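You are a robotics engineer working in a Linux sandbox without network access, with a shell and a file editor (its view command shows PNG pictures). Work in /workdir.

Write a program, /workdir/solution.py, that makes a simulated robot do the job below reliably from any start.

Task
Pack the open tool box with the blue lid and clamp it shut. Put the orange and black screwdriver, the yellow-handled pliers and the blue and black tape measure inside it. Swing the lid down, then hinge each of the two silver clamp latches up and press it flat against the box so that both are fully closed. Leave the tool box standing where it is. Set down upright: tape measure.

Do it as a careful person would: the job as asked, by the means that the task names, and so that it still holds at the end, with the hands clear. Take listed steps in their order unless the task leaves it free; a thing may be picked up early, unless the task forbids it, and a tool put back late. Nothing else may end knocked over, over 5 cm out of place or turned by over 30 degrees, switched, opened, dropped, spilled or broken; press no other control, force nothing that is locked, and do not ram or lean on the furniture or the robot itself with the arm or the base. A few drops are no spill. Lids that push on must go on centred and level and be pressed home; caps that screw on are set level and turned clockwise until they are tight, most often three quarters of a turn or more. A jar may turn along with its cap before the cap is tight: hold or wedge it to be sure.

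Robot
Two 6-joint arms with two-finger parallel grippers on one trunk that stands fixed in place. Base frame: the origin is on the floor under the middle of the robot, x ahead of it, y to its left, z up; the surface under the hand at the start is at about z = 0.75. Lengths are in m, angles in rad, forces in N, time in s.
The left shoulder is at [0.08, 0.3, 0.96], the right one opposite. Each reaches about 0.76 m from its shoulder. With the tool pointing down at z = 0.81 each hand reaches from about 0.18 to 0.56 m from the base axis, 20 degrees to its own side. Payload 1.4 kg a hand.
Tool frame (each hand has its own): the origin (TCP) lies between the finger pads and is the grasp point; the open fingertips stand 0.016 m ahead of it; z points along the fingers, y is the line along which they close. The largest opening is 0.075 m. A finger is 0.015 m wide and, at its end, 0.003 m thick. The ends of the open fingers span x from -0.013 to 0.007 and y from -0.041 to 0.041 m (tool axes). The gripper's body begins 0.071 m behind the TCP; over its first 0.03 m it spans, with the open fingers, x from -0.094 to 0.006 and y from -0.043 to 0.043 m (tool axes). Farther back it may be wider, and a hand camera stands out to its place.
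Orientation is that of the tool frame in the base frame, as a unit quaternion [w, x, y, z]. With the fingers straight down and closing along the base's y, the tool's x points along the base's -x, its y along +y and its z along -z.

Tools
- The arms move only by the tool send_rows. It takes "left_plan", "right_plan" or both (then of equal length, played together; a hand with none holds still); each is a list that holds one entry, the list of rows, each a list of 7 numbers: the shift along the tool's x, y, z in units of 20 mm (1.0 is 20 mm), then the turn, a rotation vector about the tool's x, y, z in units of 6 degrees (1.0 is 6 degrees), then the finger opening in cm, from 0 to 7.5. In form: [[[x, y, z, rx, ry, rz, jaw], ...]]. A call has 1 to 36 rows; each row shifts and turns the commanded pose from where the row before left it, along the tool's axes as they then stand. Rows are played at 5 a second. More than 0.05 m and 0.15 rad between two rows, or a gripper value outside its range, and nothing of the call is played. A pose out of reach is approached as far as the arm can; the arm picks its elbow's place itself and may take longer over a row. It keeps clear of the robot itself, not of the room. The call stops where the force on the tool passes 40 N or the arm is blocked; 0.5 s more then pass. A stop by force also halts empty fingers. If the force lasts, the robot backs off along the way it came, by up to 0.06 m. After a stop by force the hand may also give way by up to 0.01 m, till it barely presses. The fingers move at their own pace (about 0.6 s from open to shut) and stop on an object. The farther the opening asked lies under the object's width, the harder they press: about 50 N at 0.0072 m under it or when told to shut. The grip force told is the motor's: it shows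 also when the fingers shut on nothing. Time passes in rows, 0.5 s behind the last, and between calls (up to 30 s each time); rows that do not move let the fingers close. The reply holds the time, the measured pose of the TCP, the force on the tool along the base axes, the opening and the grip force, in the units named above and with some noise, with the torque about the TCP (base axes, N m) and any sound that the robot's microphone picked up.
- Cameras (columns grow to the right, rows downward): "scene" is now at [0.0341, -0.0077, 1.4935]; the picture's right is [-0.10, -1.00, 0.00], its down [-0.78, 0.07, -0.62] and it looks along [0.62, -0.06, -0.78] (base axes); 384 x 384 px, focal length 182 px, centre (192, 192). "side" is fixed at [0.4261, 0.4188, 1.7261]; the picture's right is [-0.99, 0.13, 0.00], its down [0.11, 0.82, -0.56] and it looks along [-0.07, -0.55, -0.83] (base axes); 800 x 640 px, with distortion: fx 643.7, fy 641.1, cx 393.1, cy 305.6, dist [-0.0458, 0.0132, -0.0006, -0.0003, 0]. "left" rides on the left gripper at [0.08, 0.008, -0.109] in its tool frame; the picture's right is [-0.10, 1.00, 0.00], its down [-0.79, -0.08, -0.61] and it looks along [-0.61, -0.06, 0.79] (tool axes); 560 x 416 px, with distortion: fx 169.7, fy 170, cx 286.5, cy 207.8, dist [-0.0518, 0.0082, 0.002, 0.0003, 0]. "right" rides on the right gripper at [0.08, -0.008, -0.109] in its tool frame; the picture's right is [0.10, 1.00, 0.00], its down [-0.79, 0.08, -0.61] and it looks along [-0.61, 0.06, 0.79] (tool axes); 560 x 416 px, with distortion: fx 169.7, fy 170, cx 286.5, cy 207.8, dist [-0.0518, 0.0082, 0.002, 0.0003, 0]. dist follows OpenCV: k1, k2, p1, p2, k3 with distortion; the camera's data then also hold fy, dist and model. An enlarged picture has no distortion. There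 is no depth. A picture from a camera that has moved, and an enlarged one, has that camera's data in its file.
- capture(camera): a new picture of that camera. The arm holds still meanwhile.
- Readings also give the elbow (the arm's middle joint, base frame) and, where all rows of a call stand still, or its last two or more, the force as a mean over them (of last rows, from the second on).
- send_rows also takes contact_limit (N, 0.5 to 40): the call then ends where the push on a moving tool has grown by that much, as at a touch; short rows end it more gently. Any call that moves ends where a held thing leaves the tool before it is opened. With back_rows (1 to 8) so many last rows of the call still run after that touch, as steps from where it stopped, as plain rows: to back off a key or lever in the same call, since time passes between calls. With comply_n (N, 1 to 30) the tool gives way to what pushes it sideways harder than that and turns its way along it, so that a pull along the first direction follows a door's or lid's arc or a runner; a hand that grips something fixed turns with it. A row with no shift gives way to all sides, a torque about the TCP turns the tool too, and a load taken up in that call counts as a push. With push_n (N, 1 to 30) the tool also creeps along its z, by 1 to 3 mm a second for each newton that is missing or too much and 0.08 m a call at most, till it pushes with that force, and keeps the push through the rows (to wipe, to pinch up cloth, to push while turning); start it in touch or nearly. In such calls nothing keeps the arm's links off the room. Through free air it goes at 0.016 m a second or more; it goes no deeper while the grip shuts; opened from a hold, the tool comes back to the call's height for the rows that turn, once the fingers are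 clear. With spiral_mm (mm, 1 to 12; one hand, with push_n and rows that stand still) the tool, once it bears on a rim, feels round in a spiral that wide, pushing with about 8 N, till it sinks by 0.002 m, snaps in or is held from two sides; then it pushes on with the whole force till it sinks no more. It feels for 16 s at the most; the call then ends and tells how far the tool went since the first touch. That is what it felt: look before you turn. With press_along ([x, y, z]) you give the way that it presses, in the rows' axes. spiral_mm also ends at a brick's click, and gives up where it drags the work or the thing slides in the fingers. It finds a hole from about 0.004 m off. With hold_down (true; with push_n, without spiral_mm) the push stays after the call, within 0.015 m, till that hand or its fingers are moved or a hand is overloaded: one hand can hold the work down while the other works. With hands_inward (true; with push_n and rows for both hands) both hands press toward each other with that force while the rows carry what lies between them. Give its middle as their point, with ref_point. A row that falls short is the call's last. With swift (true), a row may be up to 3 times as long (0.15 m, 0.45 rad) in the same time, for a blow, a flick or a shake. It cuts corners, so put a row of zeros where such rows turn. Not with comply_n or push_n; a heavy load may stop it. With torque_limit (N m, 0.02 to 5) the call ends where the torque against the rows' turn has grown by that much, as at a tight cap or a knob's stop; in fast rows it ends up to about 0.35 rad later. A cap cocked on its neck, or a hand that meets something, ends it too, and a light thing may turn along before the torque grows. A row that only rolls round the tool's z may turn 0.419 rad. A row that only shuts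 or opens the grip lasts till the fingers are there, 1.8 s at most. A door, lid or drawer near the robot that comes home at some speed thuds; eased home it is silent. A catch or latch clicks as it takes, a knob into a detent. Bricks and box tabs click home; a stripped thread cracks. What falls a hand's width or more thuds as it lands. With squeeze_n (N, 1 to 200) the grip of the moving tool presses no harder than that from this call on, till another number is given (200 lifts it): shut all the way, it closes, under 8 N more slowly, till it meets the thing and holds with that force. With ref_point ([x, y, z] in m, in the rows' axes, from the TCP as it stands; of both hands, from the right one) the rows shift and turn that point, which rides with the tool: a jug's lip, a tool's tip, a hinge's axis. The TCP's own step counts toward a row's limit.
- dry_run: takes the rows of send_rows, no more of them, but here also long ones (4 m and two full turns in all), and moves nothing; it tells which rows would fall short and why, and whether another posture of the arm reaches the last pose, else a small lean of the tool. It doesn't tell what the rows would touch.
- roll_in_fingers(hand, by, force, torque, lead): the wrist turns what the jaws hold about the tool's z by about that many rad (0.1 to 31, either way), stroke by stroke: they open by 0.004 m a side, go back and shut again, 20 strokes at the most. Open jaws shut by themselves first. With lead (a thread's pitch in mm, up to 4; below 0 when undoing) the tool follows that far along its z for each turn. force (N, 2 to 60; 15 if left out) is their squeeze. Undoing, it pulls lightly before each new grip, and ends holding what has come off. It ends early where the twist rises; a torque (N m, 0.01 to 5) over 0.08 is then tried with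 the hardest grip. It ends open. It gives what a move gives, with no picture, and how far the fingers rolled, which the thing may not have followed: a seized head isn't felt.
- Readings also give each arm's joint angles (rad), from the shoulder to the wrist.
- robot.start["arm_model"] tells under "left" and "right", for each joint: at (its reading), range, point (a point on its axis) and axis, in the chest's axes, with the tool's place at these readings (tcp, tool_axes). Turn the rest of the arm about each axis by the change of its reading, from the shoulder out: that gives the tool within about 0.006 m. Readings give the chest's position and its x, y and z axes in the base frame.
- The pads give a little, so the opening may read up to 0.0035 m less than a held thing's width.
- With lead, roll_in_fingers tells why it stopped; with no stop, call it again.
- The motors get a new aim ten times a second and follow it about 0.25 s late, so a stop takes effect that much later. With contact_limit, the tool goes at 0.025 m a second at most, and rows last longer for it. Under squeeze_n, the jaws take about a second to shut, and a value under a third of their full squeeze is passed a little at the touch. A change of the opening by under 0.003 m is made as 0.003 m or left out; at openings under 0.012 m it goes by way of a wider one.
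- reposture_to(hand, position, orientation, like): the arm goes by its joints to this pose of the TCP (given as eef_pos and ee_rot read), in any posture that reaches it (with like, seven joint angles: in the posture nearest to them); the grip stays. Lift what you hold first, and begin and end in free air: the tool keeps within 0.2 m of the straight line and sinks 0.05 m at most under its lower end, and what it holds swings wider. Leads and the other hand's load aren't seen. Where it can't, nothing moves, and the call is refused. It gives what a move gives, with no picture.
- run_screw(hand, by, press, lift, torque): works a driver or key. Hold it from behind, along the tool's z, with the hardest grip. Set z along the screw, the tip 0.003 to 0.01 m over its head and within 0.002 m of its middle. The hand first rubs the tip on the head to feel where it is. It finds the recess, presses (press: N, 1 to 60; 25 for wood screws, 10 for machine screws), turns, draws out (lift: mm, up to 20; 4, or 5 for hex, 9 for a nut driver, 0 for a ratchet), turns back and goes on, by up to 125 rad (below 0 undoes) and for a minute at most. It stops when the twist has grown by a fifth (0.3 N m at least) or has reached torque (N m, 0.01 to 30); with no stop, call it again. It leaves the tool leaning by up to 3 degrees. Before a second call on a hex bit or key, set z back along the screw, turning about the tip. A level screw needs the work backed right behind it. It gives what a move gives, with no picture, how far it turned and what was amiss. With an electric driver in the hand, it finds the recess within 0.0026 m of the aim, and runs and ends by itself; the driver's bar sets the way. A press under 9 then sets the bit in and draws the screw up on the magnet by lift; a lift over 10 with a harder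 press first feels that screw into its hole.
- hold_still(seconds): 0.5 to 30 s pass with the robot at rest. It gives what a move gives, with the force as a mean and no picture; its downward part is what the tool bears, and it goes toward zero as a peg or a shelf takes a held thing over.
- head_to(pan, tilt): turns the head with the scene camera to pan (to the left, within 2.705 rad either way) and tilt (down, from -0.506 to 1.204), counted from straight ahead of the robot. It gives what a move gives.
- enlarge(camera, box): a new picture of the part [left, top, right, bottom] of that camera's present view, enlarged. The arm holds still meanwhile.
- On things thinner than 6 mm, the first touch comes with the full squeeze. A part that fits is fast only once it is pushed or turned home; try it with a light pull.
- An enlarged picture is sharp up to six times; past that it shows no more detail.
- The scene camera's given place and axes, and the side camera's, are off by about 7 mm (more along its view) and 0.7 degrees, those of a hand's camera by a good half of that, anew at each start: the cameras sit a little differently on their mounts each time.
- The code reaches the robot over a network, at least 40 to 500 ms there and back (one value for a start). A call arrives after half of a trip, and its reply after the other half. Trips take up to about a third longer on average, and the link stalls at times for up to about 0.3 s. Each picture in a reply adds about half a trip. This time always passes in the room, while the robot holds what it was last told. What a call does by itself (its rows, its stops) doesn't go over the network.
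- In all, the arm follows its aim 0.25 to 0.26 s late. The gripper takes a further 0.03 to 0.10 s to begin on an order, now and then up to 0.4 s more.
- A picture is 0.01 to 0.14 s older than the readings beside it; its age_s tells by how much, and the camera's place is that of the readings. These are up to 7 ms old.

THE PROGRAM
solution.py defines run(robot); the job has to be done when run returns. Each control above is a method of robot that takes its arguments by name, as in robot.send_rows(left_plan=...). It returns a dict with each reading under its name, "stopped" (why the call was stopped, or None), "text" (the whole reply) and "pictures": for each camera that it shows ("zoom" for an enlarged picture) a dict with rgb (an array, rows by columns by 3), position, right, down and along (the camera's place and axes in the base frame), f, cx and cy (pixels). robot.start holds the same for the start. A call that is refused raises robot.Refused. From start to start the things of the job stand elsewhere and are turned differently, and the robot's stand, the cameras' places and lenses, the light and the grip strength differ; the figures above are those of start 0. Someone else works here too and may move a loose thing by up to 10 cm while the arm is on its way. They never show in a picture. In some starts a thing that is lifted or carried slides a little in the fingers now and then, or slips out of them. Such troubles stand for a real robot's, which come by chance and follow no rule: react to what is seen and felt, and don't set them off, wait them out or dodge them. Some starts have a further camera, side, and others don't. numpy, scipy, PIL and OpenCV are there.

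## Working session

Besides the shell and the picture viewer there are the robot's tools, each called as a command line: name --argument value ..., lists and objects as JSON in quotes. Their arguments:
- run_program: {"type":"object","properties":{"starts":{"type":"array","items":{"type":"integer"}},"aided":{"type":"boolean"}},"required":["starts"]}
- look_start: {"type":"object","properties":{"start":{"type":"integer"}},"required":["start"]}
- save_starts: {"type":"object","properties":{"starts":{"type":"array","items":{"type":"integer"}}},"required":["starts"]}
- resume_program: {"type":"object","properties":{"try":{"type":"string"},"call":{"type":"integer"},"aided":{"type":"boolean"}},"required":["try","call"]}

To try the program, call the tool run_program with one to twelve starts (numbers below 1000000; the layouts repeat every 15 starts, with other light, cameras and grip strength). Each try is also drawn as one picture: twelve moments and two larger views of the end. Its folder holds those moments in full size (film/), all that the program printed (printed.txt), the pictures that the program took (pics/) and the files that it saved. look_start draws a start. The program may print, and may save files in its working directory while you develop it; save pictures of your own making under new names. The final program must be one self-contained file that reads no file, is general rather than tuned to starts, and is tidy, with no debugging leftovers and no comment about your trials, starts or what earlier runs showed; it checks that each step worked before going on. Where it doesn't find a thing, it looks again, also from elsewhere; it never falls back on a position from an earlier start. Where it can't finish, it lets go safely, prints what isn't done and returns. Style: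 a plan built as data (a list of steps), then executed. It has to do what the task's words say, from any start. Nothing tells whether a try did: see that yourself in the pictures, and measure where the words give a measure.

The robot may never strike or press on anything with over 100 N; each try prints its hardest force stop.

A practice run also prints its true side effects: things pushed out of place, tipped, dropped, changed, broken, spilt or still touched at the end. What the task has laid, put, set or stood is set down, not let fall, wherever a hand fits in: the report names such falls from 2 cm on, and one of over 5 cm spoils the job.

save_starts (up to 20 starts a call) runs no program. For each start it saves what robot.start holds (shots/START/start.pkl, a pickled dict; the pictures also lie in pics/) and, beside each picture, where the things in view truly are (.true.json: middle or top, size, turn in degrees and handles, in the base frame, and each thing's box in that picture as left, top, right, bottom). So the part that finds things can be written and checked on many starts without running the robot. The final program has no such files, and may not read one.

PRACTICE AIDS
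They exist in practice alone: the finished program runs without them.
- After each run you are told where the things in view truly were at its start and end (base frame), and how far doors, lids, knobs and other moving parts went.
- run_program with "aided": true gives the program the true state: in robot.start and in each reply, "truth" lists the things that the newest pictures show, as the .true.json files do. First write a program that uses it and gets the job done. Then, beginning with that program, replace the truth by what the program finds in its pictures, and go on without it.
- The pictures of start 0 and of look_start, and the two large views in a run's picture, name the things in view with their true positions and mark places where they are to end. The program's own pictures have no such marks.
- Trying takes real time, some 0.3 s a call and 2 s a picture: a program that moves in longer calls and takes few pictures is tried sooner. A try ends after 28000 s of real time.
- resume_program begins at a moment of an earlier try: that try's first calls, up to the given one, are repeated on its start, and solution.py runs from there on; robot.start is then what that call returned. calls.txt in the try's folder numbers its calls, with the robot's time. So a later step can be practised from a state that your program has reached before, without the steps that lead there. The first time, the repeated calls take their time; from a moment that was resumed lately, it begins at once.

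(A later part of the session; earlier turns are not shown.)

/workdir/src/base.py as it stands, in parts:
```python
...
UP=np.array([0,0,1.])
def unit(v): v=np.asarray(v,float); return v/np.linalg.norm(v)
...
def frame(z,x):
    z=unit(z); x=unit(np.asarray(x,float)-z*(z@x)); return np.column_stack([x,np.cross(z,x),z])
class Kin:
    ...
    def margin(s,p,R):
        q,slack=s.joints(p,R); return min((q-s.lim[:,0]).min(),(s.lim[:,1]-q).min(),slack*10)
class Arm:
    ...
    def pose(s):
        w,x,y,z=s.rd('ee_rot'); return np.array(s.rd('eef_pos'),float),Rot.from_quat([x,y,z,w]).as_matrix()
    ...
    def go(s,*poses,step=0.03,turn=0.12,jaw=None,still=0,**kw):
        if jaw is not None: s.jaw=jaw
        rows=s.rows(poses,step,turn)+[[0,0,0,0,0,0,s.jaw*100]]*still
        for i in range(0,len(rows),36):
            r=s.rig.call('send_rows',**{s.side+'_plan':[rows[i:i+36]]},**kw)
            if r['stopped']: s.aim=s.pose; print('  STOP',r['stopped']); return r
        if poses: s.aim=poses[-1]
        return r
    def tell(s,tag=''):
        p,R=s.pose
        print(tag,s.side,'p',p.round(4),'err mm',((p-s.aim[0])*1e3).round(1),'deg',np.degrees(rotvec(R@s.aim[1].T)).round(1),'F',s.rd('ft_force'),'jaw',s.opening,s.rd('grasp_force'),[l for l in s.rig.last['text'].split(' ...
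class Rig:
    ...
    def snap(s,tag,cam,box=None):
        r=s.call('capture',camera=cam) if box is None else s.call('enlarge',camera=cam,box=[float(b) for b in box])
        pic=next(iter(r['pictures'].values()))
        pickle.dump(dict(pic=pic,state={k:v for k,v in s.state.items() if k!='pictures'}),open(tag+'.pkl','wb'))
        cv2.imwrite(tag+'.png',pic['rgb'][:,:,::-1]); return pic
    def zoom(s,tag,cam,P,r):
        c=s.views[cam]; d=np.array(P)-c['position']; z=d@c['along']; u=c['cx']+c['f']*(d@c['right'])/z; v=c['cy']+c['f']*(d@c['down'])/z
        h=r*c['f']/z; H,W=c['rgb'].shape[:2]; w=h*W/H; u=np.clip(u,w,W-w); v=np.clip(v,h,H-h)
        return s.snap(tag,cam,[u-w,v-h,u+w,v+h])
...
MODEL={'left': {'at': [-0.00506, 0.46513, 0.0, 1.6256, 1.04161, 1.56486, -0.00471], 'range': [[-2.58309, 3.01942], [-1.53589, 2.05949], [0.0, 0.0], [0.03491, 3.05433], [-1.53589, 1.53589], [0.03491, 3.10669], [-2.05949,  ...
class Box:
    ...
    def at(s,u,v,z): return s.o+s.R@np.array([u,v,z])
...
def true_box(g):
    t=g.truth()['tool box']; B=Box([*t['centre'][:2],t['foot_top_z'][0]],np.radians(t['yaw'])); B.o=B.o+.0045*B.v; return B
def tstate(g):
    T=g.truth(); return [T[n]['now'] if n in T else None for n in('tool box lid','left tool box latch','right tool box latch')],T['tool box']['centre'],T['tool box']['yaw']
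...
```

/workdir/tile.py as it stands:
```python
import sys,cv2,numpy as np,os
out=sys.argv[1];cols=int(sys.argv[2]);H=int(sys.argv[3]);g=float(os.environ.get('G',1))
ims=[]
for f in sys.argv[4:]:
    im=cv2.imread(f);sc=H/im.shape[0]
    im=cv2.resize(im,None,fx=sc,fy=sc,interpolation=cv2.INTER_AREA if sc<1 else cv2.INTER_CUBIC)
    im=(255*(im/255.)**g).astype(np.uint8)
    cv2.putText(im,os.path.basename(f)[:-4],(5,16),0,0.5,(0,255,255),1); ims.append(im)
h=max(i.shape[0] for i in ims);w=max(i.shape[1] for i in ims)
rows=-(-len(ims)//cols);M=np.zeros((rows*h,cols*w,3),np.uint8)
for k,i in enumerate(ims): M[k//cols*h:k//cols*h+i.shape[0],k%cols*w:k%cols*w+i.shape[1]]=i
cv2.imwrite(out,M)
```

View /workdir/v/a.png

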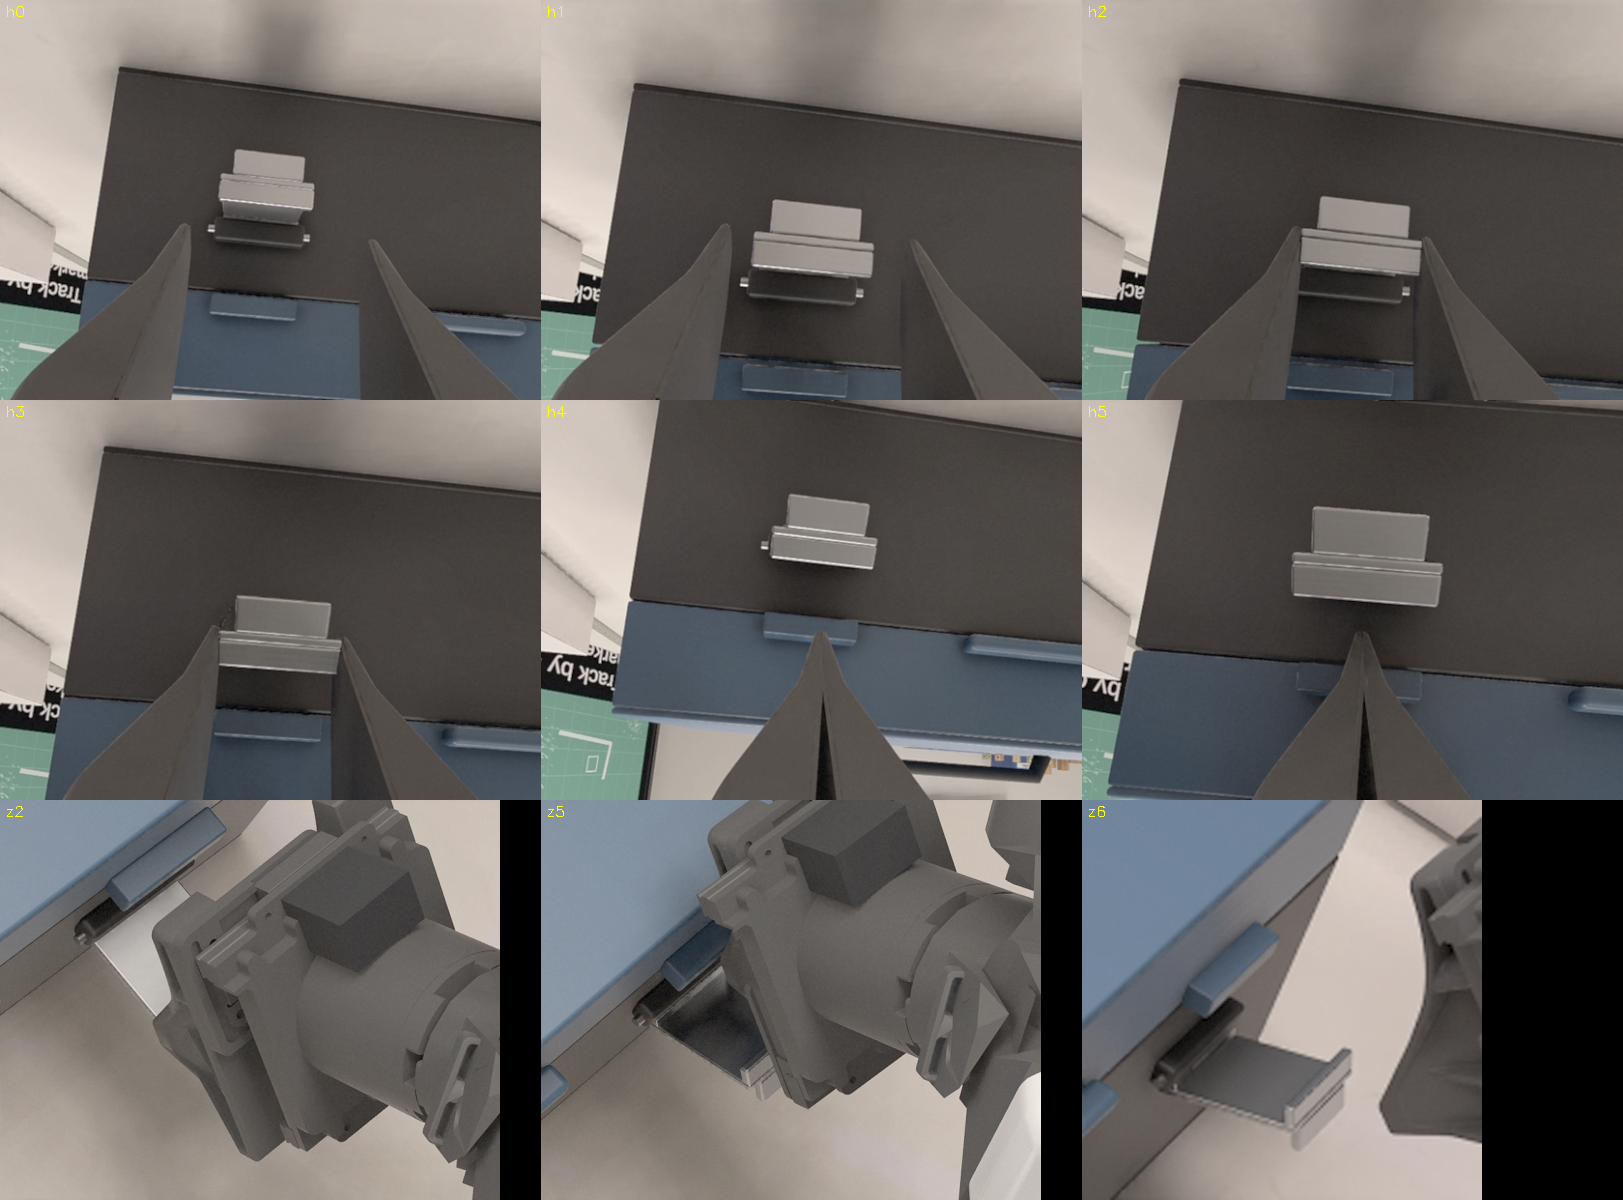

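```bash
cd /workdir
cat > src/e4.py <<'E'
def run(robot):
    g=Rig(robot); L,R=g.left,g.right
    g.views={c:g.snap('v'+c,c) for c in('scene','side')}
    B=true_box(g)
    z=unit(B.u*.45-UP); Ql=frame(z,-B.u); P=B.at(-.1,.04,.17)-.016*z
    L.go((L.aim[0]+[-.02,.05,.1],L.aim[1]),(P+.04*UP,Ql),(P+.008*UP,Ql),jaw=0); print(L.kin.margin(P,Ql))
    L.go(still=10,push_n=20,hold_down=True,press_along=[float(x) for x in Ql.T@-UP]); L.tell('hold'); print(tstate(g))
    for U in(.112,-.112):
        def tip(a,r=.05,n=-.008,u=U):
            a=np.radians(a); e=-np.sin(a)*B.v+np.cos(a)*UP; m=np.cos(a)*B.v+np.sin(a)*UP
            return B.at(u,-.105,.091)+r*e+n*m
        th=np.radians(45); z=B.v*np.cos(th)-UP*np.sin(th); Q=frame(z,-UP)
        R.go((R.aim[0]+[0,0,.04],R.aim[1]),(tip(90)-.06*z,Q),jaw=.06)
        R.go((tip(90)-.008*z,Q),step=.01); R.go(jaw=0,still=3,squeeze_n=6); R.tell('grip')
        lag=np.zeros(3)
        for a in(70,50,35,25,25):
            R.go((tip(a)-.008*z+lag,Q),step=.004); lag=R.aim[0]-R.pose[0]; print(a,(lag*1e3).round(),tstate(g))
        g.snap('h3%d'%(U>0),'right',[180,100,390,256])
        R.go((R.pose[0],Q)); R.go(jaw=.06,still=3); print(tstate(g))
        R.go((R.aim[0]-.04*B.v,Q),step=.01); R.go(jaw=0,still=3,squeeze_n=200)
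        P=tip(0,.034,-.022)-.016*z
        R.go((P-.04*B.v,Q))
        for d in(.015,.005,-.005,-.015,-.025,-.035,-.045,-.06,-.075):
            R.go((P-d*B.v+max(0,-d)*.4*UP,Q),step=.004); R.tell(d); print(tstate(g))
            if tstate(g)[0][2 if U>0 else 1]<1: break
        g.snap('h5%d'%(U>0),'right',[180,100,390,256])
        R.go((P-.06*B.v,Q)); print(tstate(g));  g.snap('h6%d'%(U>0),'right',[180,100,390,256]); g.zoom('z6%d'%(U>0),'scene',tip(0),.07); L.tell('hold')
E
cat src/base.py src/e4.py > solution.py
```

```text
(no output)
```

resume_program --try "runs/006_start1" --call 23 --aided true

```text
start 1: the program ran to its end; ended at 108 s after 58 calls; force stops 0; side effects: none; picture: runs/009_start1/film.png
truly, at the start (base frame, m): cross screwdriver middle [0.283, -0.071, 0.765], turned -135.0 degrees; tool box top [0.587, -0.092, 0.754], turned -45.0 degrees; pliers middle [0.56, 0.217, 0.758], turned -135.0 degrees; tape measure middle [0.424, 0.071, 0.783], turned -135.0 degrees; tool box lid middle [0.706, 0.028, 0.965], turned to 105.0 degrees (shut 0.0, open 105.0); left tool box latch middle [0.412, -0.108, 0.832], turned to 90.0 degrees (shut 0.0, open 90.0); right tool box latch middle [0.571, -0.267, 0.832], turned to 90.0 degrees (shut 0.0, open 90.0); test lamp switch middle [0.464, -0.479, 0.779], turned to 7.0 degrees (shut -7.0, open 7.0); violet test lamp middle [0.495, -0.475, 0.792], turned 97.0 degrees; tool box middle [0.584, -0.095, 0.811], turned -45.0 degrees; tracker power switch middle [0.386, -0.598, 0.8], turned to -7.0 degrees (shut -7.0, open 7.0); violet test lamp cord middle [0.216, -0.544, 0.756]; log key middle [0.35, -0.633, 0.798], slid to -0.0 (shut 0.0, open 0.005); calibration key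 middle [0.315, -0.668, 0.798], slid to -0.0 (shut 0.0, open 0.005); record key middle [0.279, -0.704, 0.798], slid to -0.0 (shut 0.0, open 0.005)
truly, at the end (base frame, m): cross screwdriver middle [0.283, -0.071, 0.765], turned -135.0 degrees; pliers middle [0.56, 0.217, 0.758], turned -135.0 degrees; tape measure middle [0.424, 0.071, 0.783], turned -135.0 degrees; tool box lid middle [0.622, -0.072, 0.915], turned to -0.0 degrees (shut 0.0, open 105.0); left tool box latch middle [0.45, -0.097, 0.832], turned to 90.0 degrees (shut 0.0, open 90.0); right tool box latch middle [0.63, -0.232, 0.87], turned to 4.3 degrees (shut 0.0, open 90.0); tool box middle [0.621, -0.074, 0.811], turned -42.0 degrees; violet test lamp middle [0.495, -0.475, 0.792], turned 97.0 degrees; violet test lamp cord middle [0.216, -0.544, 0.756]; tracker power switch middle [0.386, -0.598, 0.8], turned to -7.0 degrees (shut -7.0, open 7.0)
truly, parts that move: tool box lid turns from 0 (shut) to 105 (open) degrees: 105 at the start, -0 to 105 on the way, -0 at the end; left tool box latch turns from 0 (shut) to 90 (open) degrees: 90 at the start, 90 to 90 on the way, 90 at the end; right tool box latch turns from 0 (shut) to 90 (open) degrees: 90 at the start, 4.2 to 90 on the way, 4.3 at the end; test lamp switch turns from -7 (shut) to 7 (open) degrees: 7 at the start, 7 to 7 on the way, 7 at the end; tracker power switch turns from -7 (shut) to 7 (open) degrees: -7 at the start, -7 to -7 on the way, -7 at the end; log key slides from 0 (shut) to 5 (open) mm: -0 at the start, -0 to -0 on the way, -0 at the end; calibration key slides from 0 (shut) to 5 (open) mm: -0 at the start, -0 to -0 on the way, -0 at the end; record key slides from 0 (shut) to 5 (open) mm: -0 at the start,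 -0 to -0 on the way, -0 at the end
, -38.0)
([-0.0, 90.0, 4.3], [0.611, -0.084, 0.811], -38.0)
hold left p [0.5231 0.0132 0.9759] err mm [-23.2  11.2  33.3] deg [ 3.1 -7.2 -4.3] F [-2.3, 1.8, 0.2] jaw 0.0 37.1 ['14.72 times; it has an f, cx and cy of its own']
grip right p [ 0.4023 -0.1377  0.8387] err mm [-0.7  0.8  0. ] deg [-0.1 -0.   0. ] F [-1.4, -1.3, 0.3] jaw 0.0 2.6 []
70 [1. 0. 7.] ([-0.0, 90.0, 4.3], [0.611, -0.084, 0.811], -38.0)
50 [2. 0. 7.] ([-0.0, 90.0, 4.3], [0.611, -0.084, 0.811], -38.0)
35 [3. 0. 7.] ([-0.0, 90.0, 4.3], [0.611, -0.084, 0.811], -38.0)
25 [1. 0. 1.] ([-0.0, 90.0, 4.3], [0.611, -0.084, 0.811], -38.0)
25 [-3. -1. -5.] ([-0.0, 90.0, 4.3], [0.611, -0.084, 0.811], -38.0)
([-0.0, 90.0, 4.3], [0.611, -0.084, 0.811], -38.0)
0.015 right p [ 0.4046 -0.1343  0.8849] err mm [-3.5 -1.1 -1.4] deg [-0.2  0.2  0.2] F [-3.7, -2.4, -0.3] jaw 0.0 42.2 []
([-0.0, 90.0, 4.3], [0.611, -0.084, 0.811], -38.0)
0.005 right p [ 0.4135 -0.1277  0.8852] err mm [-1.5 -1.6 -1.1] deg [-0.1 -0.   0.2] F [-3.5, -2.9, 0.0] jaw 0.0 41.4 []
([-0.0, 90.0, 4.3], [0.611, -0.084, 0.811], -38.0)
-0.005 right p [ 0.4215 -0.1196  0.8884] err mm [-0.5 -0.7  0.1] deg [-0.  -0.4  0.3] F [-3.8, -1.9, 0.2] jaw 0.0 42.1 []
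([-0.0, 90.0, 4.3], [0.611, -0.084, 0.811], -38.0)
-0.015 right p [ 0.4279 -0.1123  0.8922] err mm [-1.  -0.6 -0.1] deg [-0.1 -0.4  0.1] F [-3.3, -1.6, -2.1] jaw 0.0 42.3 []
([-0.0, 90.0, 4.3], [0.611, -0.084, 0.811], -38.0)
-0.025 right p [ 0.4357 -0.1051  0.898 ] err mm [-0.1 -0.6  1.7] deg [ 0.1 -0.5  0.2] F [-3.6, -2.7, -0.7] jaw 0.0 42.5 []
([-0.0, 90.0, 4.3], [0.611, -0.084, 0.811], -38.0)
-0.035 right p [ 0.4417 -0.0974  0.9013] err mm [-1.1 -0.1  1. ] deg [-0.  -0.4  0.3] F [-3.1, -2.3, -0.6] jaw 0.0 42.3 []
([-0.0, 90.0, 4.3], [0.611, -0.084, 0.811], -38.0)
-0.045 right p [ 0.4432 -0.096   0.9025] err mm [-6.5 -5.9 -1.8] deg [-0.9  0.9 -0.3] F [-9.4, -4.7, 1.5] jaw 0.0 42.2 []
([-0.0, 90.0, 4.3], [0.611, -0.084, 0.811], -39.0)
-0.06 right p [ 0.4525 -0.0868  0.9057] err mm [-7.7 -7.5 -4.6] deg [-1.2  1.4 -0.3] F [-5.9, -4.0, 0.3] jaw 0.0 41.8 []
([-0.0, 90.0, 4.3], [0.615, -0.08, 0.811], -40.0)
-0.075 right p [ 0.4609 -0.078   0.9072] err mm [-9.7 -9.5 -9.1] deg [-1.9  2.3 -0.5] F [-6.0, -4.1, -1.2] jaw 0.0 42.1 []
([-0.0, 90.0, 4.3], [0.621, -0.074, 0.811], -42.0)
([-0.0, 90.0, 4.3], [0.621, -0.074, 0.811], -42.0)
hold left p [0.5238 0.0134 0.9743] err mm [-22.5  11.4  31.7] deg [ 3.2 -7.1 -4.1] F [-1.8, 1.5, -0.3] jaw 0.0 36.9 ['13.15 times; it has an f, cx and cy of its own']
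```

```bash
cd /workdir; P=runs/009_start1; head -30 $P/printed.txt; G=0.6 python3 tile.py v/a.png 3 400 $P/h[356]1.png $P/z61.png $P/z60.png $P/h50.png
```

```text
-0.20603428460513107
hold left p [0.5198 0.0136 0.9731] err mm [-26.5  11.6  30.5] deg [ 3.6 -6.5 -4.5] F [-8.5, 5.8, -4.0] jaw 0.0 36.6 ['left hand out of reach, approached as far as the arm can: row 3 (row 3: joint 3 at its end (1 is at the shoulder); short by 0.0 m and 0.0 rad)']
([-0.0, 90.0, 90.0], [0.592, -0.104, 0.811], -44.0)
grip right p [ 0.5629 -0.2938  0.8426] err mm [-1.2  0.3  3.9] deg [-0.1 -0.3  0. ] F [-5.9, 1.1, 0.4] jaw 0.0401 5.7 []
70 [1. 0. 9.] ([-0.0, 90.0, 84.9], [0.592, -0.104, 0.811], -44.0)
50 [ 6.  3. 17.] ([-0.0, 90.0, 65.0], [0.592, -0.104, 0.811], -44.0)
35 [ 6.  1. 12.] ([-0.0, 90.0, 33.0], [0.592, -0.104, 0.811], -44.0)
25 [7. 1. 9.] ([-0.0, 90.0, 25.5], [0.592, -0.104, 0.811], -44.0)
25 [8. 1. 6.] ([-0.0, 90.0, 25.2], [0.592, -0.104, 0.811], -44.0)
([-0.0, 90.0, 25.2], [0.592, -0.104, 0.811], -44.0)
0.015 right p [ 0.5645 -0.2916  0.8902] err mm [-4.7 -2.8  3.9] deg [ 0.1  0.3 -0.4] F [-4.0, -1.7, 0.5] jaw 0.0 42.1 []
([-0.0, 90.0, 25.0], [0.592, -0.104, 0.811], -44.0)
0.005 right p [ 0.5691 -0.2889  0.8915] err mm [-7.  -7.2  5.2] deg [-0.2  0.3 -0.7] F [-7.1, -2.1, 1.1] jaw 0.0 42.2 []
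([-0.0, 90.0, 23.8], [0.593, -0.103, 0.811], -44.0)
-0.005 right p [ 0.5777 -0.2834  0.8942] err mm [-5.4 -8.9  5.9] deg [-0.5  0.1 -0.8] F [-5.0, -1.8, 1.8] jaw 0.0 42.1 []
([-0.0, 90.0, 22.0], [0.597, -0.099, 0.811], -43.0)
-0.015 right p [ 0.5871 -0.2732  0.9041] err mm [-2.9 -5.9 11.8] deg [-0.2 -0.9 -0.5] F [-7.6, -0.9, 2.2] jaw 0.0 42.4 []
([-0.0, 90.0, 4.2], [0.597, -0.099, 0.811], -43.0)
-0.025 right p [ 0.5936 -0.2692  0.9051] err mm [-3.4 -9.1  8.8] deg [-0.3 -0.4 -0.9] F [-7.9, -1.5, 1.5] jaw 0.0 42.2 []
([-0.0, 90.0, 4.2], [0.601, -0.096, 0.811], -42.0)
-0.035 right p [ 0.6007 -0.2644  0.9064] err mm [ -3.2 -11.5   6.1] deg [-0.8 -0.2 -0.9] F [-9.9, -1.1, 0.0] jaw 0.0 42.3 []
([-0.0, 90.0, 4.2], [0.604, -0.092, 0.811], -41.0)
-0.045 right p [ 0.6093 -0.249   0.909 ] err mm [-1.6 -3.3  4.7] deg [-0.7 -0.5 -0.3] F [-6.8, 0.6, 0.2] jaw 0.0 42.5 []
([-0.0, 90.0, 4.3], [0.606, -0.09, 0.811], -40.0)
-0.06 right p [ 0.6166 -0.2429  0.9105] err mm [-4.7 -8.   0.2] deg [-0.5  0.8 -0.7] F [-10.1, -1.5, -1.1] jaw 0.0 41.9 []
([-0.0, 90.0, 4.3], [0.606, -0.09, 0.811], -40.0)
-0.075 right p [ 0.6246 -0.236   0.9136] err mm [ -7.1 -11.9  -2.7] deg [-1.3  1.6 -1.3] F [-8.5, -1.4, -1.5] jaw 0.0 42.2 []
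([-0.0, 90.0, 4.3], [0.611, -0.084, 0.811], -38.0)
([-0.0, 90.0, 4.3], [0.611, -0.084, 0.811], -38.0)
hold left p [0.5231 0.0132 0.9759] err mm [-23.2  11.2  33.3] deg [ 3.1 -7.2 -4.3] F [-2.3, 1.8, 0.2] jaw 0.0 37.1 ['14.72 times; it has an f, cx and cy of its own']
```

View /workdir/v/a.png

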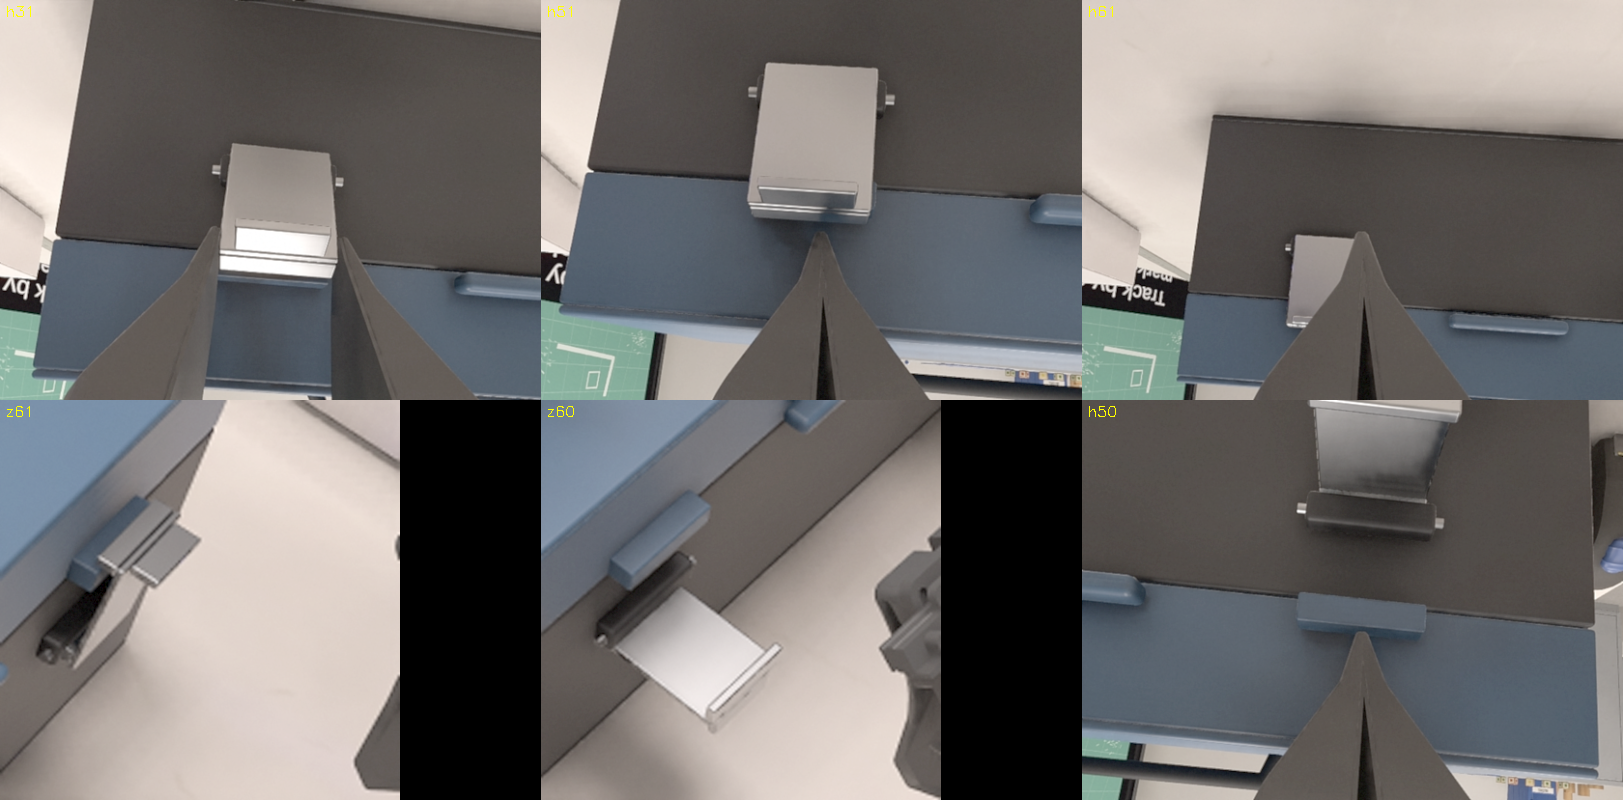

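```bash
cd /workdir; python3 - <<'E'
s=open('src/e4.py').read()
s=s.replace("z=unit(B.u*.45-UP)","z=unit(B.u*1.0-UP)")
s=s.replace("P=tip(0,.034,-.022)-.016*z","th=np.radians(35); z=B.v*np.cos(th)-UP*np.sin(th); Q=frame(z,-UP); P=tip(0,.022,-.012)-.016*z")
s=s.replace("+max(0,-d)*.4*UP","")
s=s.replace("for d in(.015,.005,-.005,-.015,-.025,-.035,-.045,-.06,-.075)","for d in(.015,.005,-.005,-.012,-.02,-.027,-.035,-.045)")
s=s.replace("for a in(70,50,35,25,25)","for a in(70,50,35,25)")
s=s.replace("""R.tell(d); print(tstate(g))
            if tstate(g)[0][2 if U>0 else 1]<1: break""","""print(tstate(g),end=''); R.tell(d)""")
open('src/e4.py','w').write(s)
E
cat src/base.py src/e4.py > solution.py
```

```text
(no output)
```

resume_program --try "runs/006_start1" --call 23 --aided true

```text
start 1: the program ran to its end; ended at 103 s after 54 calls; force stops 0; side effects: tool box lid is still touched; picture: runs/010_start1/film.png
truly, at the start (base frame, m): cross screwdriver middle [0.283, -0.071, 0.765], turned -135.0 degrees; tool box top [0.587, -0.092, 0.754], turned -45.0 degrees; pliers middle [0.56, 0.217, 0.758], turned -135.0 degrees; tape measure middle [0.424, 0.071, 0.783], turned -135.0 degrees; tool box lid middle [0.706, 0.028, 0.965], turned to 105.0 degrees (shut 0.0, open 105.0); left tool box latch middle [0.412, -0.108, 0.832], turned to 90.0 degrees (shut 0.0, open 90.0); right tool box latch middle [0.571, -0.267, 0.832], turned to 90.0 degrees (shut 0.0, open 90.0); test lamp switch middle [0.464, -0.479, 0.779], turned to 7.0 degrees (shut -7.0, open 7.0); violet test lamp middle [0.495, -0.475, 0.792], turned 97.0 degrees; tool box middle [0.584, -0.095, 0.811], turned -45.0 degrees; tracker power switch middle [0.386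, -0.598, 0.8], turned to -7.0 degrees (shut -7.0, open 7.0); violet test lamp cord middle [0.216, -0.544, 0.756]; log key middle [0.35, -0.633, 0.798], slid to -0.0 (shut 0.0, open 0.005); calibration key middle [0.315, -0.668, 0.798], slid to -0.0 (shut 0.0, open 0.005); record key middle [0.279, -0.704, 0.798], slid to -0.0 (shut 0.0, open 0.005)
truly, at the end (base frame, m): cross screwdriver middle [0.283, -0.071, 0.765], turned -135.0 degrees; pliers middle [0.56, 0.217, 0.758], turned -135.0 degrees; tape measure middle [0.424, 0.071, 0.783], turned -135.0 degrees; tool box lid middle [0.623, -0.082, 0.915], turned to -0.0 degrees (shut 0.0, open 105.0); left tool box latch middle [0.452, -0.113, 0.832], turned to 90.0 degrees (shut 0.0, open 90.0); right tool box latch middle [0.637, -0.241, 0.87], turned to 4.3 degrees (shut 0.0, open 90.0); tool box middle [0.622, -0.084, 0.811], turned -40.0 degrees; violet test lamp middle [0.495, -0.475, 0.792], turned 97.0 degrees; violet test lamp cord middle [0.216, -0.544, 0.756]; tracker power switch middle [0.386, -0.598, 0.8], turned to -7.0 degrees (shut -7.0, open 7.0)
truly, parts that move: tool box lid turns from 0 (shut) to 105 (open) degrees: 105 at the start, -0 to 105 on the way, -0 at the end; left tool box latch turns from 0 (shut) to 90 (open) degrees: 90 at the start, 90 to 90 on the way, 90 at the end; right tool box latch turns from 0 (shut) to 90 (open) degrees: 90 at the start, 4 to 90 on the way, 4.3 at the end; test lamp switch turns from -7 (shut) to 7 (open) degrees: 7 at the start, 7 to 7 on the way, 7 at the end; tracker power switch turns from -7 (shut) to 7 (open) degrees: -7 at the start, -7 to -7 on the way, -7 at the end; log key slides from 0 (shut) to 5 (open) mm: -0 at the start, -0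 to -0 on the way, -0 at the end; calibration key slides from 0 (shut) to 5 (open) mm: -0 at the start, -0 to -0 on the way, -0 at the end; record key slides from 0 (shut) to 5 (open) mm: -0 at the start, -0 to -0 on the way, -0 at the end
.3 -17.8   1.9] deg [-1.4  0.4 -2.1] F [-7.0, -2.8, 2.1] jaw 0.0 40.3 []
([-0.0, 90.0, 4.0], [0.618, -0.088, 0.811], -38.0)-0.045 right p [ 0.6141 -0.2593  0.8736] err mm [ -2.5 -19.5   1.4] deg [-1.6  0.4 -2.2] F [-11.5, -3.6, 0.7] jaw 0.0 40.5 []
([-0.0, 90.0, 4.3], [0.618, -0.088, 0.811], -38.0)
hold left p [ 0.58   -0.0175  0.9573] err mm [ 37.2 -22.8  18. ] deg [ -8.2 -14.3  -0.4] F [0.0, -0.6, 9.6] jaw 0.0 37.0 ['14.72 times; it has an f, cx and cy of its own']
grip right p [ 0.4005 -0.1386  0.8372] err mm [-2.5 -0.1 -1.5] deg [-0.1  0.  -0. ] F [-1.3, -1.4, 0.2] jaw 0.0 42.6 []
70 [4. 1. 7.] ([-0.0, 90.0, 4.3], [0.618, -0.088, 0.811], -38.0)
50 [3. 1. 7.] ([-0.0, 90.0, 4.3], [0.618, -0.088, 0.811], -38.0)
35 [3. 2. 7.] ([-0.0, 90.0, 4.3], [0.618, -0.088, 0.811], -38.0)
25 [2. 1. 2.] ([-0.0, 90.0, 4.3], [0.618, -0.088, 0.811], -38.0)
([-0.0, 90.0, 4.3], [0.618, -0.088, 0.811], -38.0)
([-0.0, 90.0, 4.3], [0.618, -0.088, 0.811], -38.0)0.015 right p [ 0.4107 -0.1296  0.8703] err mm [-3.1 -2.3 -1.9] deg [-0.2  0.1  0.2] F [-4.4, -2.4, 1.3] jaw 0.0 37.8 []
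([-0.0, 90.0, 4.3], [0.618, -0.088, 0.811], -38.0)0.005 right p [ 0.4186 -0.1227  0.8732] err mm [-2.1 -2.6  1. ] deg [-0.1 -0.2  0.2] F [-3.5, -2.4, 0.9] jaw 0.0 37.3 []
([-0.0, 90.0, 4.3], [0.618, -0.088, 0.811], -38.0)-0.005 right p [ 0.4248 -0.1147  0.8716] err mm [-2.9 -1.7 -0.6] deg [-0.1 -0.1  0.2] F [-6.0, -3.0, 1.3] jaw 0.0 37.2 []
([-0.0, 90.0, 4.3], [0.618, -0.088, 0.811], -38.0)-0.012 right p [ 0.4298 -0.109   0.873 ] err mm [-2.7 -1.1  0.8] deg [-0.  -0.3  0.2] F [-3.8, -2.2, 0.0] jaw 0.0 37.3 []
([-0.0, 90.0, 4.3], [0.618, -0.088, 0.811], -38.0)-0.02 right p [ 0.4356 -0.1043  0.873 ] err mm [-2.5 -2.1  0.8] deg [-0.  -0.5  0.3] F [-3.2, -1.9, 0.3] jaw 0.0 37.5 []
([-0.0, 90.0, 4.3], [0.618, -0.088, 0.811], -38.0)-0.027 right p [ 0.4417 -0.0995  0.8737] err mm [-1.2 -2.4  1.5] deg [-0.  -0.5  0.3] F [-4.5, -2.7, 0.9] jaw 0.0 37.2 []
([-0.0, 90.0, 4.3], [0.618, -0.087, 0.811], -39.0)-0.035 right p [ 0.4427 -0.0976  0.87  ] err mm [-5.8 -6.2 -2.2] deg [-0.5  0.7 -0. ] F [-5.0, -4.1, 1.5] jaw 0.0 36.9 []
([-0.0, 90.0, 4.3], [0.622, -0.084, 0.811], -40.0)-0.045 right p [ 0.4467 -0.0916  0.8683] err mm [-8.7 -7.4 -3.9] deg [-0.8  1.5 -0. ] F [-6.8, -5.0, 2.5] jaw 0.0 36.9 []
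([-0.0, 90.0, 4.3], [0.622, -0.084, 0.811], -40.0)
hold left p [ 0.5805 -0.0175  0.9572] err mm [ 37.7 -22.8  17.9] deg [ -8.3 -14.4  -0.3] F [-1.2, 0.1, 10.3] jaw 0.0 36.8 ['13.15 times; it has an f, cx and cy of its own']
```

```bash
cd /workdir; P=$(ls -d runs/*|tail -1); head -19 $P/printed.txt; G=0.6 python3 tile.py v/a.png 3 400 $P/h[56]1.png $P/z61.png $P/h[56]0.png $P/z60.png
```

```text
0.7096202049741485
hold left p [ 0.5722 -0.0122  0.958 ] err mm [ 29.4 -17.5  18.7] deg [ -6.5 -11.7  -0.1] F [0.8, 0.2, 9.1] jaw 0.0 36.6 []
([-0.0, 90.0, 90.0], [0.597, -0.108, 0.811], -45.0)
grip right p [ 0.566  -0.2969  0.843 ] err mm [ 1.9 -2.8  4.3] deg [-0.7 -1.  -0.2] F [-5.5, -0.1, 0.0] jaw 0.0405 5.9 []
70 [-2.  3.  8.] ([-0.0, 90.0, 84.1], [0.596, -0.108, 0.811], -45.0)
50 [-0.  9. 15.] ([-0.0, 90.0, 64.5], [0.596, -0.108, 0.811], -45.0)
35 [ 0. 13. 15.] ([-0.0, 90.0, 42.3], [0.596, -0.108, 0.811], -45.0)
25 [-2. 13. 11.] ([-0.0, 90.0, 25.6], [0.596, -0.108, 0.811], -45.0)
([-0.0, 90.0, 25.6], [0.596, -0.108, 0.811], -45.0)
([-0.0, 90.0, 4.3], [0.596, -0.108, 0.811], -45.0)0.015 right p [ 0.5711 -0.2834  0.8737] err mm [-3.8 -0.5  1.5] deg [-0.1  0.   0.3] F [-4.2, 0.3, 0.9] jaw 0.0 40.4 []
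([-0.0, 90.0, 4.1], [0.597, -0.108, 0.811], -45.0)0.005 right p [ 0.5744 -0.2799  0.875 ] err mm [-7.4 -4.1  2.8] deg [ 0.4  1.  -0.1] F [-11.0, -1.6, 1.7] jaw 0.0 40.5 []
([-0.0, 90.0, 4.1], [0.601, -0.105, 0.811], -44.0)-0.005 right p [ 0.5819 -0.278   0.8743] err mm [-6.9 -9.4  2.1] deg [-0.2  1.  -0.8] F [-4.7, -3.8, 1.7] jaw 0.0 40.6 []
([-0.0, 90.0, 4.0], [0.603, -0.104, 0.811], -43.0)-0.012 right p [ 0.5862 -0.276   0.8743] err mm [ -7.4 -12.5   2.1] deg [-0.6  1.1 -1.1] F [-11.5, -1.4, 1.3] jaw 0.0 40.5 []
([-0.0, 90.0, 4.0], [0.607, -0.1, 0.811], -42.0)-0.02 right p [ 0.5933 -0.2723  0.8743] err mm [ -5.9 -14.5   2.1] deg [-1.   0.9 -1.6] F [-8.2, -2.9, 1.7] jaw 0.0 40.8 []
([-0.0, 90.0, 4.0], [0.61, -0.097, 0.811], -41.0)-0.027 right p [ 0.599  -0.2692  0.8738] err mm [ -5.1 -16.5   1.6] deg [-1.2  0.7 -1.8] F [-7.0, -2.9, 1.9] jaw 0.0 40.6 []
([-0.0, 90.0, 4.0], [0.614, -0.093, 0.811], -40.0)-0.035 right p [ 0.6063 -0.2648  0.8741] err mm [ -3.3 -17.8   1.9] deg [-1.4  0.4 -2.1] F [-7.0, -2.8, 2.1] jaw 0.0 40.3 []
([-0.0, 90.0, 4.0], [0.618, -0.088, 0.811], -38.0)-0.045 right p [ 0.6141 -0.2593  0.8736] err mm [ -2.5 -19.5   1.4] deg [-1.6  0.4 -2.2] F [-11.5, -3.6, 0.7] jaw 0.0 40.5 []
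([-0.0, 90.0, 4.3], [0.618, -0.088, 0.811], -38.0)
hold left p [ 0.58   -0.0175  0.9573] err mm [ 37.2 -22.8  18. ] deg [ -8.2 -14.3  -0.4] F [0.0, -0.6, 9.6] jaw 0.0 37.0 ['14.72 times; it has an f, cx and cy of its own']
```

View /workdir/v/a.png

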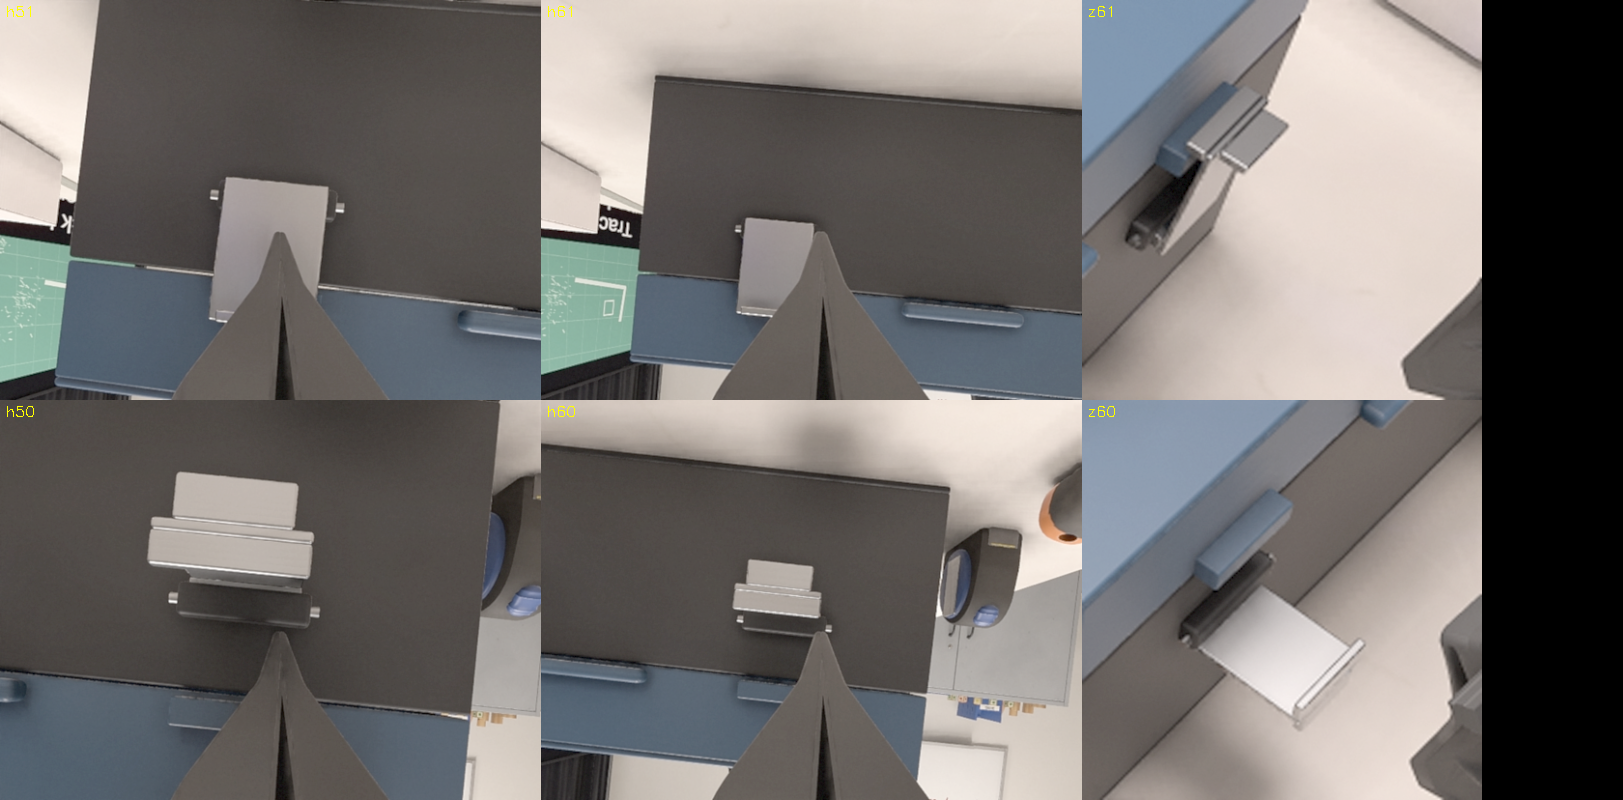

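```bash
cd /workdir; tail -4 runs/010_start1/calls.txt; cat > src/e5.py <<'E'
def run(robot):
    g=Rig(robot); L,R=g.left,g.right
    g.views={c:g.snap('v'+c,c) for c in('scene','side')}
    B=true_box(g)
    def look(tag):
        z=unit(B.u-UP); Q=frame(z,-UP); P=B.at(-.13,-.132,.145)-Q@[.08,-.008,-.109]; print(R.kin.margin(P,Q))
        R.go((R.aim[0]+[0,0,.04],R.aim[1]),(P-.06*B.v+.02*UP,Q),(P,Q)); R.tell('look')
        g.views['right']=g.snap(tag+'w','right'); g.zoom(tag,'right',B.at(.112,-.11,.125),.05)
        R.go((P-.06*B.v+.02*UP,Q))
    L.go((L.pose[0]+.05*UP,L.pose[1]),(L.pose[0]+.1*UP+[-.1,.15,0],L.pose[1]))
    look('a')
    th=np.radians(35); z=B.v*np.cos(th)-UP*np.sin(th); Q=frame(z,-UP); P=B.at(.112,-.117,.113)-.016*z
    R.go((P-.07*B.v,Q),still=2)
    R.go((P+.02*B.v,Q),(P-.05*B.v,Q),step=.1,swift=True); R.tell('tap'); print(tstate(g),[k for k in g.last if not k.startswith(('left_','right_'))])
    B=true_box(g); look('b')
E
cat src/base.py src/e5.py > solution.py
```

```text
74 100.6 s enlarge
75 102.1 s send_rows
76 102.2 s enlarge
77 102.4 s enlarge
```

resume_program --try "runs/010_start1" --call 75 --aided true

```text
start 1: the program ran to its end; ended at 122 s after 13 calls; force stops 0; side effects: none; picture: runs/011_start1/film.png
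truly, at the start (base frame, m): cross screwdriver middle [0.283, -0.071, 0.765], turned -135.0 degrees; tool box top [0.587, -0.092, 0.754], turned -45.0 degrees; pliers middle [0.56, 0.217, 0.758], turned -135.0 degrees; tape measure middle [0.424, 0.071, 0.783], turned -135.0 degrees; tool box lid middle [0.706, 0.028, 0.965], turned to 105.0 degrees (shut 0.0, open 105.0); left tool box latch middle [0.412, -0.108, 0.832], turned to 90.0 degrees (shut 0.0, open 90.0); right tool box latch middle [0.571, -0.267, 0.832], turned to 90.0 degrees (shut 0.0, open 90.0); test lamp switch middle [0.464, -0.479, 0.779], turned to 7.0 degrees (shut -7.0, open 7.0); violet test lamp middle [0.495, -0.475, 0.792], turned 97.0 degrees; tool box middle [0.584, -0.095, 0.811], turned -45.0 degrees; tracker power switch middle [0.386, -0.598, 0.8], turned to -7.0 degrees (shut -7.0, open 7.0); violet test lamp cord middle [0.216, -0.544, 0.756]; log key middle [0.35, -0.633, 0.798], slid to -0.0 (shut 0.0, open 0.005); calibration key middle [0.315, -0.668, 0.798], slid to -0.0 (shut 0.0, open 0.005); record key middle [0.279, -0.704, 0.798], slid to -0.0 (shut 0.0, open 0.005)
truly, at the end (base frame, m): cross screwdriver middle [0.283, -0.071, 0.765], turned -135.0 degrees; pliers middle [0.56, 0.217, 0.758], turned -135.0 degrees; tape measure middle [0.424, 0.071, 0.783], turned -135.0 degrees; tool box lid middle [0.629, -0.074, 0.915], turned to -0.0 degrees (shut 0.0, open 105.0); left tool box latch middle [0.459, -0.107, 0.832], turned to 90.0 degrees (shut 0.0, open 90.0); right tool box latch middle [0.645, -0.232, 0.87], turned to 4.3 degrees (shut 0.0, open 90.0); tool box middle [0.628, -0.075, 0.811], turned -39.0 degrees; violet test lamp middle [0.495, -0.475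, 0.792], turned 97.0 degrees; test lamp switch middle [0.464, -0.479, 0.779], turned to 7.0 degrees (shut -7.0, open 7.0); tracker power switch middle [0.386, -0.598, 0.8], turned to -7.0 degrees (shut -7.0, open 7.0)
truly, parts that move: tool box lid turns from 0 (shut) to 105 (open) degrees: 105 at the start, -0 to 105 on the way, -0 at the end; left tool box latch turns from 0 (shut) to 90 (open) degrees: 90 at the start, 90 to 90 on the way, 90 at the end; right tool box latch turns from 0 (shut) to 90 (open) degrees: 90 at the start, 4 to 90 on the way, 4.3 at the end; test lamp switch turns from -7 (shut) to 7 (open) degrees: 7 at the start, 7 to 7 on the way, 7 at the end; tracker power switch turns from -7 (shut) to 7 (open) degrees: -7 at the start, -7 to -7 on the way, -7 at the end; log key slides from 0 (shut) to 5 (open) mm: -0 at the start, -0 to -0 on the way, -0 at the end; calibration key slides from 0 (shut) to 5 (open) mm: -0 at the start, -0 to -0 on the way, -0 at the end; record key slides from 0 (shut) to 5 (open) mm: -0 at the start, -0 to -0 on the way, -0 at the end
0.8553318539040058
look right p [ 0.5408 -0.1851  0.8797] err mm [-7.2 -7.2  5.2] deg [-0.6  0.7  0.4] F [-10.0, -6.3, 1.8] jaw 0.0 36.9 []
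tap right p [ 0.5934 -0.2929  0.8631] err mm [-1.5 -2.4 -9.1] deg [-0.   0.7  0.2] F [9.2, -2.1, -3.2] jaw 0.0 36.7 []
([-0.0, 90.0, 4.3], [0.626, -0.076, 0.811], -39.0) ['stopped', 'text', 'clock', "right joints allow a turn about the tool's z of", 'chest position', 'chest axes', 'head pan, tilt', 'truth', 'pictures']
0.8298152556395527
look right p [ 0.5464 -0.1788  0.8799] err mm [-7.2 -7.6  5.4] deg [-0.8  0.6  0.3] F [-8.3, -6.4, 1.0] jaw 0.0 37.5 []
```

```bash
cd /workdir; P=$(ls -d runs/*|tail -1); G=0.6 python3 tile.py v/a.png 2 600 $P/a.png $P/b.png
```

```text
(no output)
```

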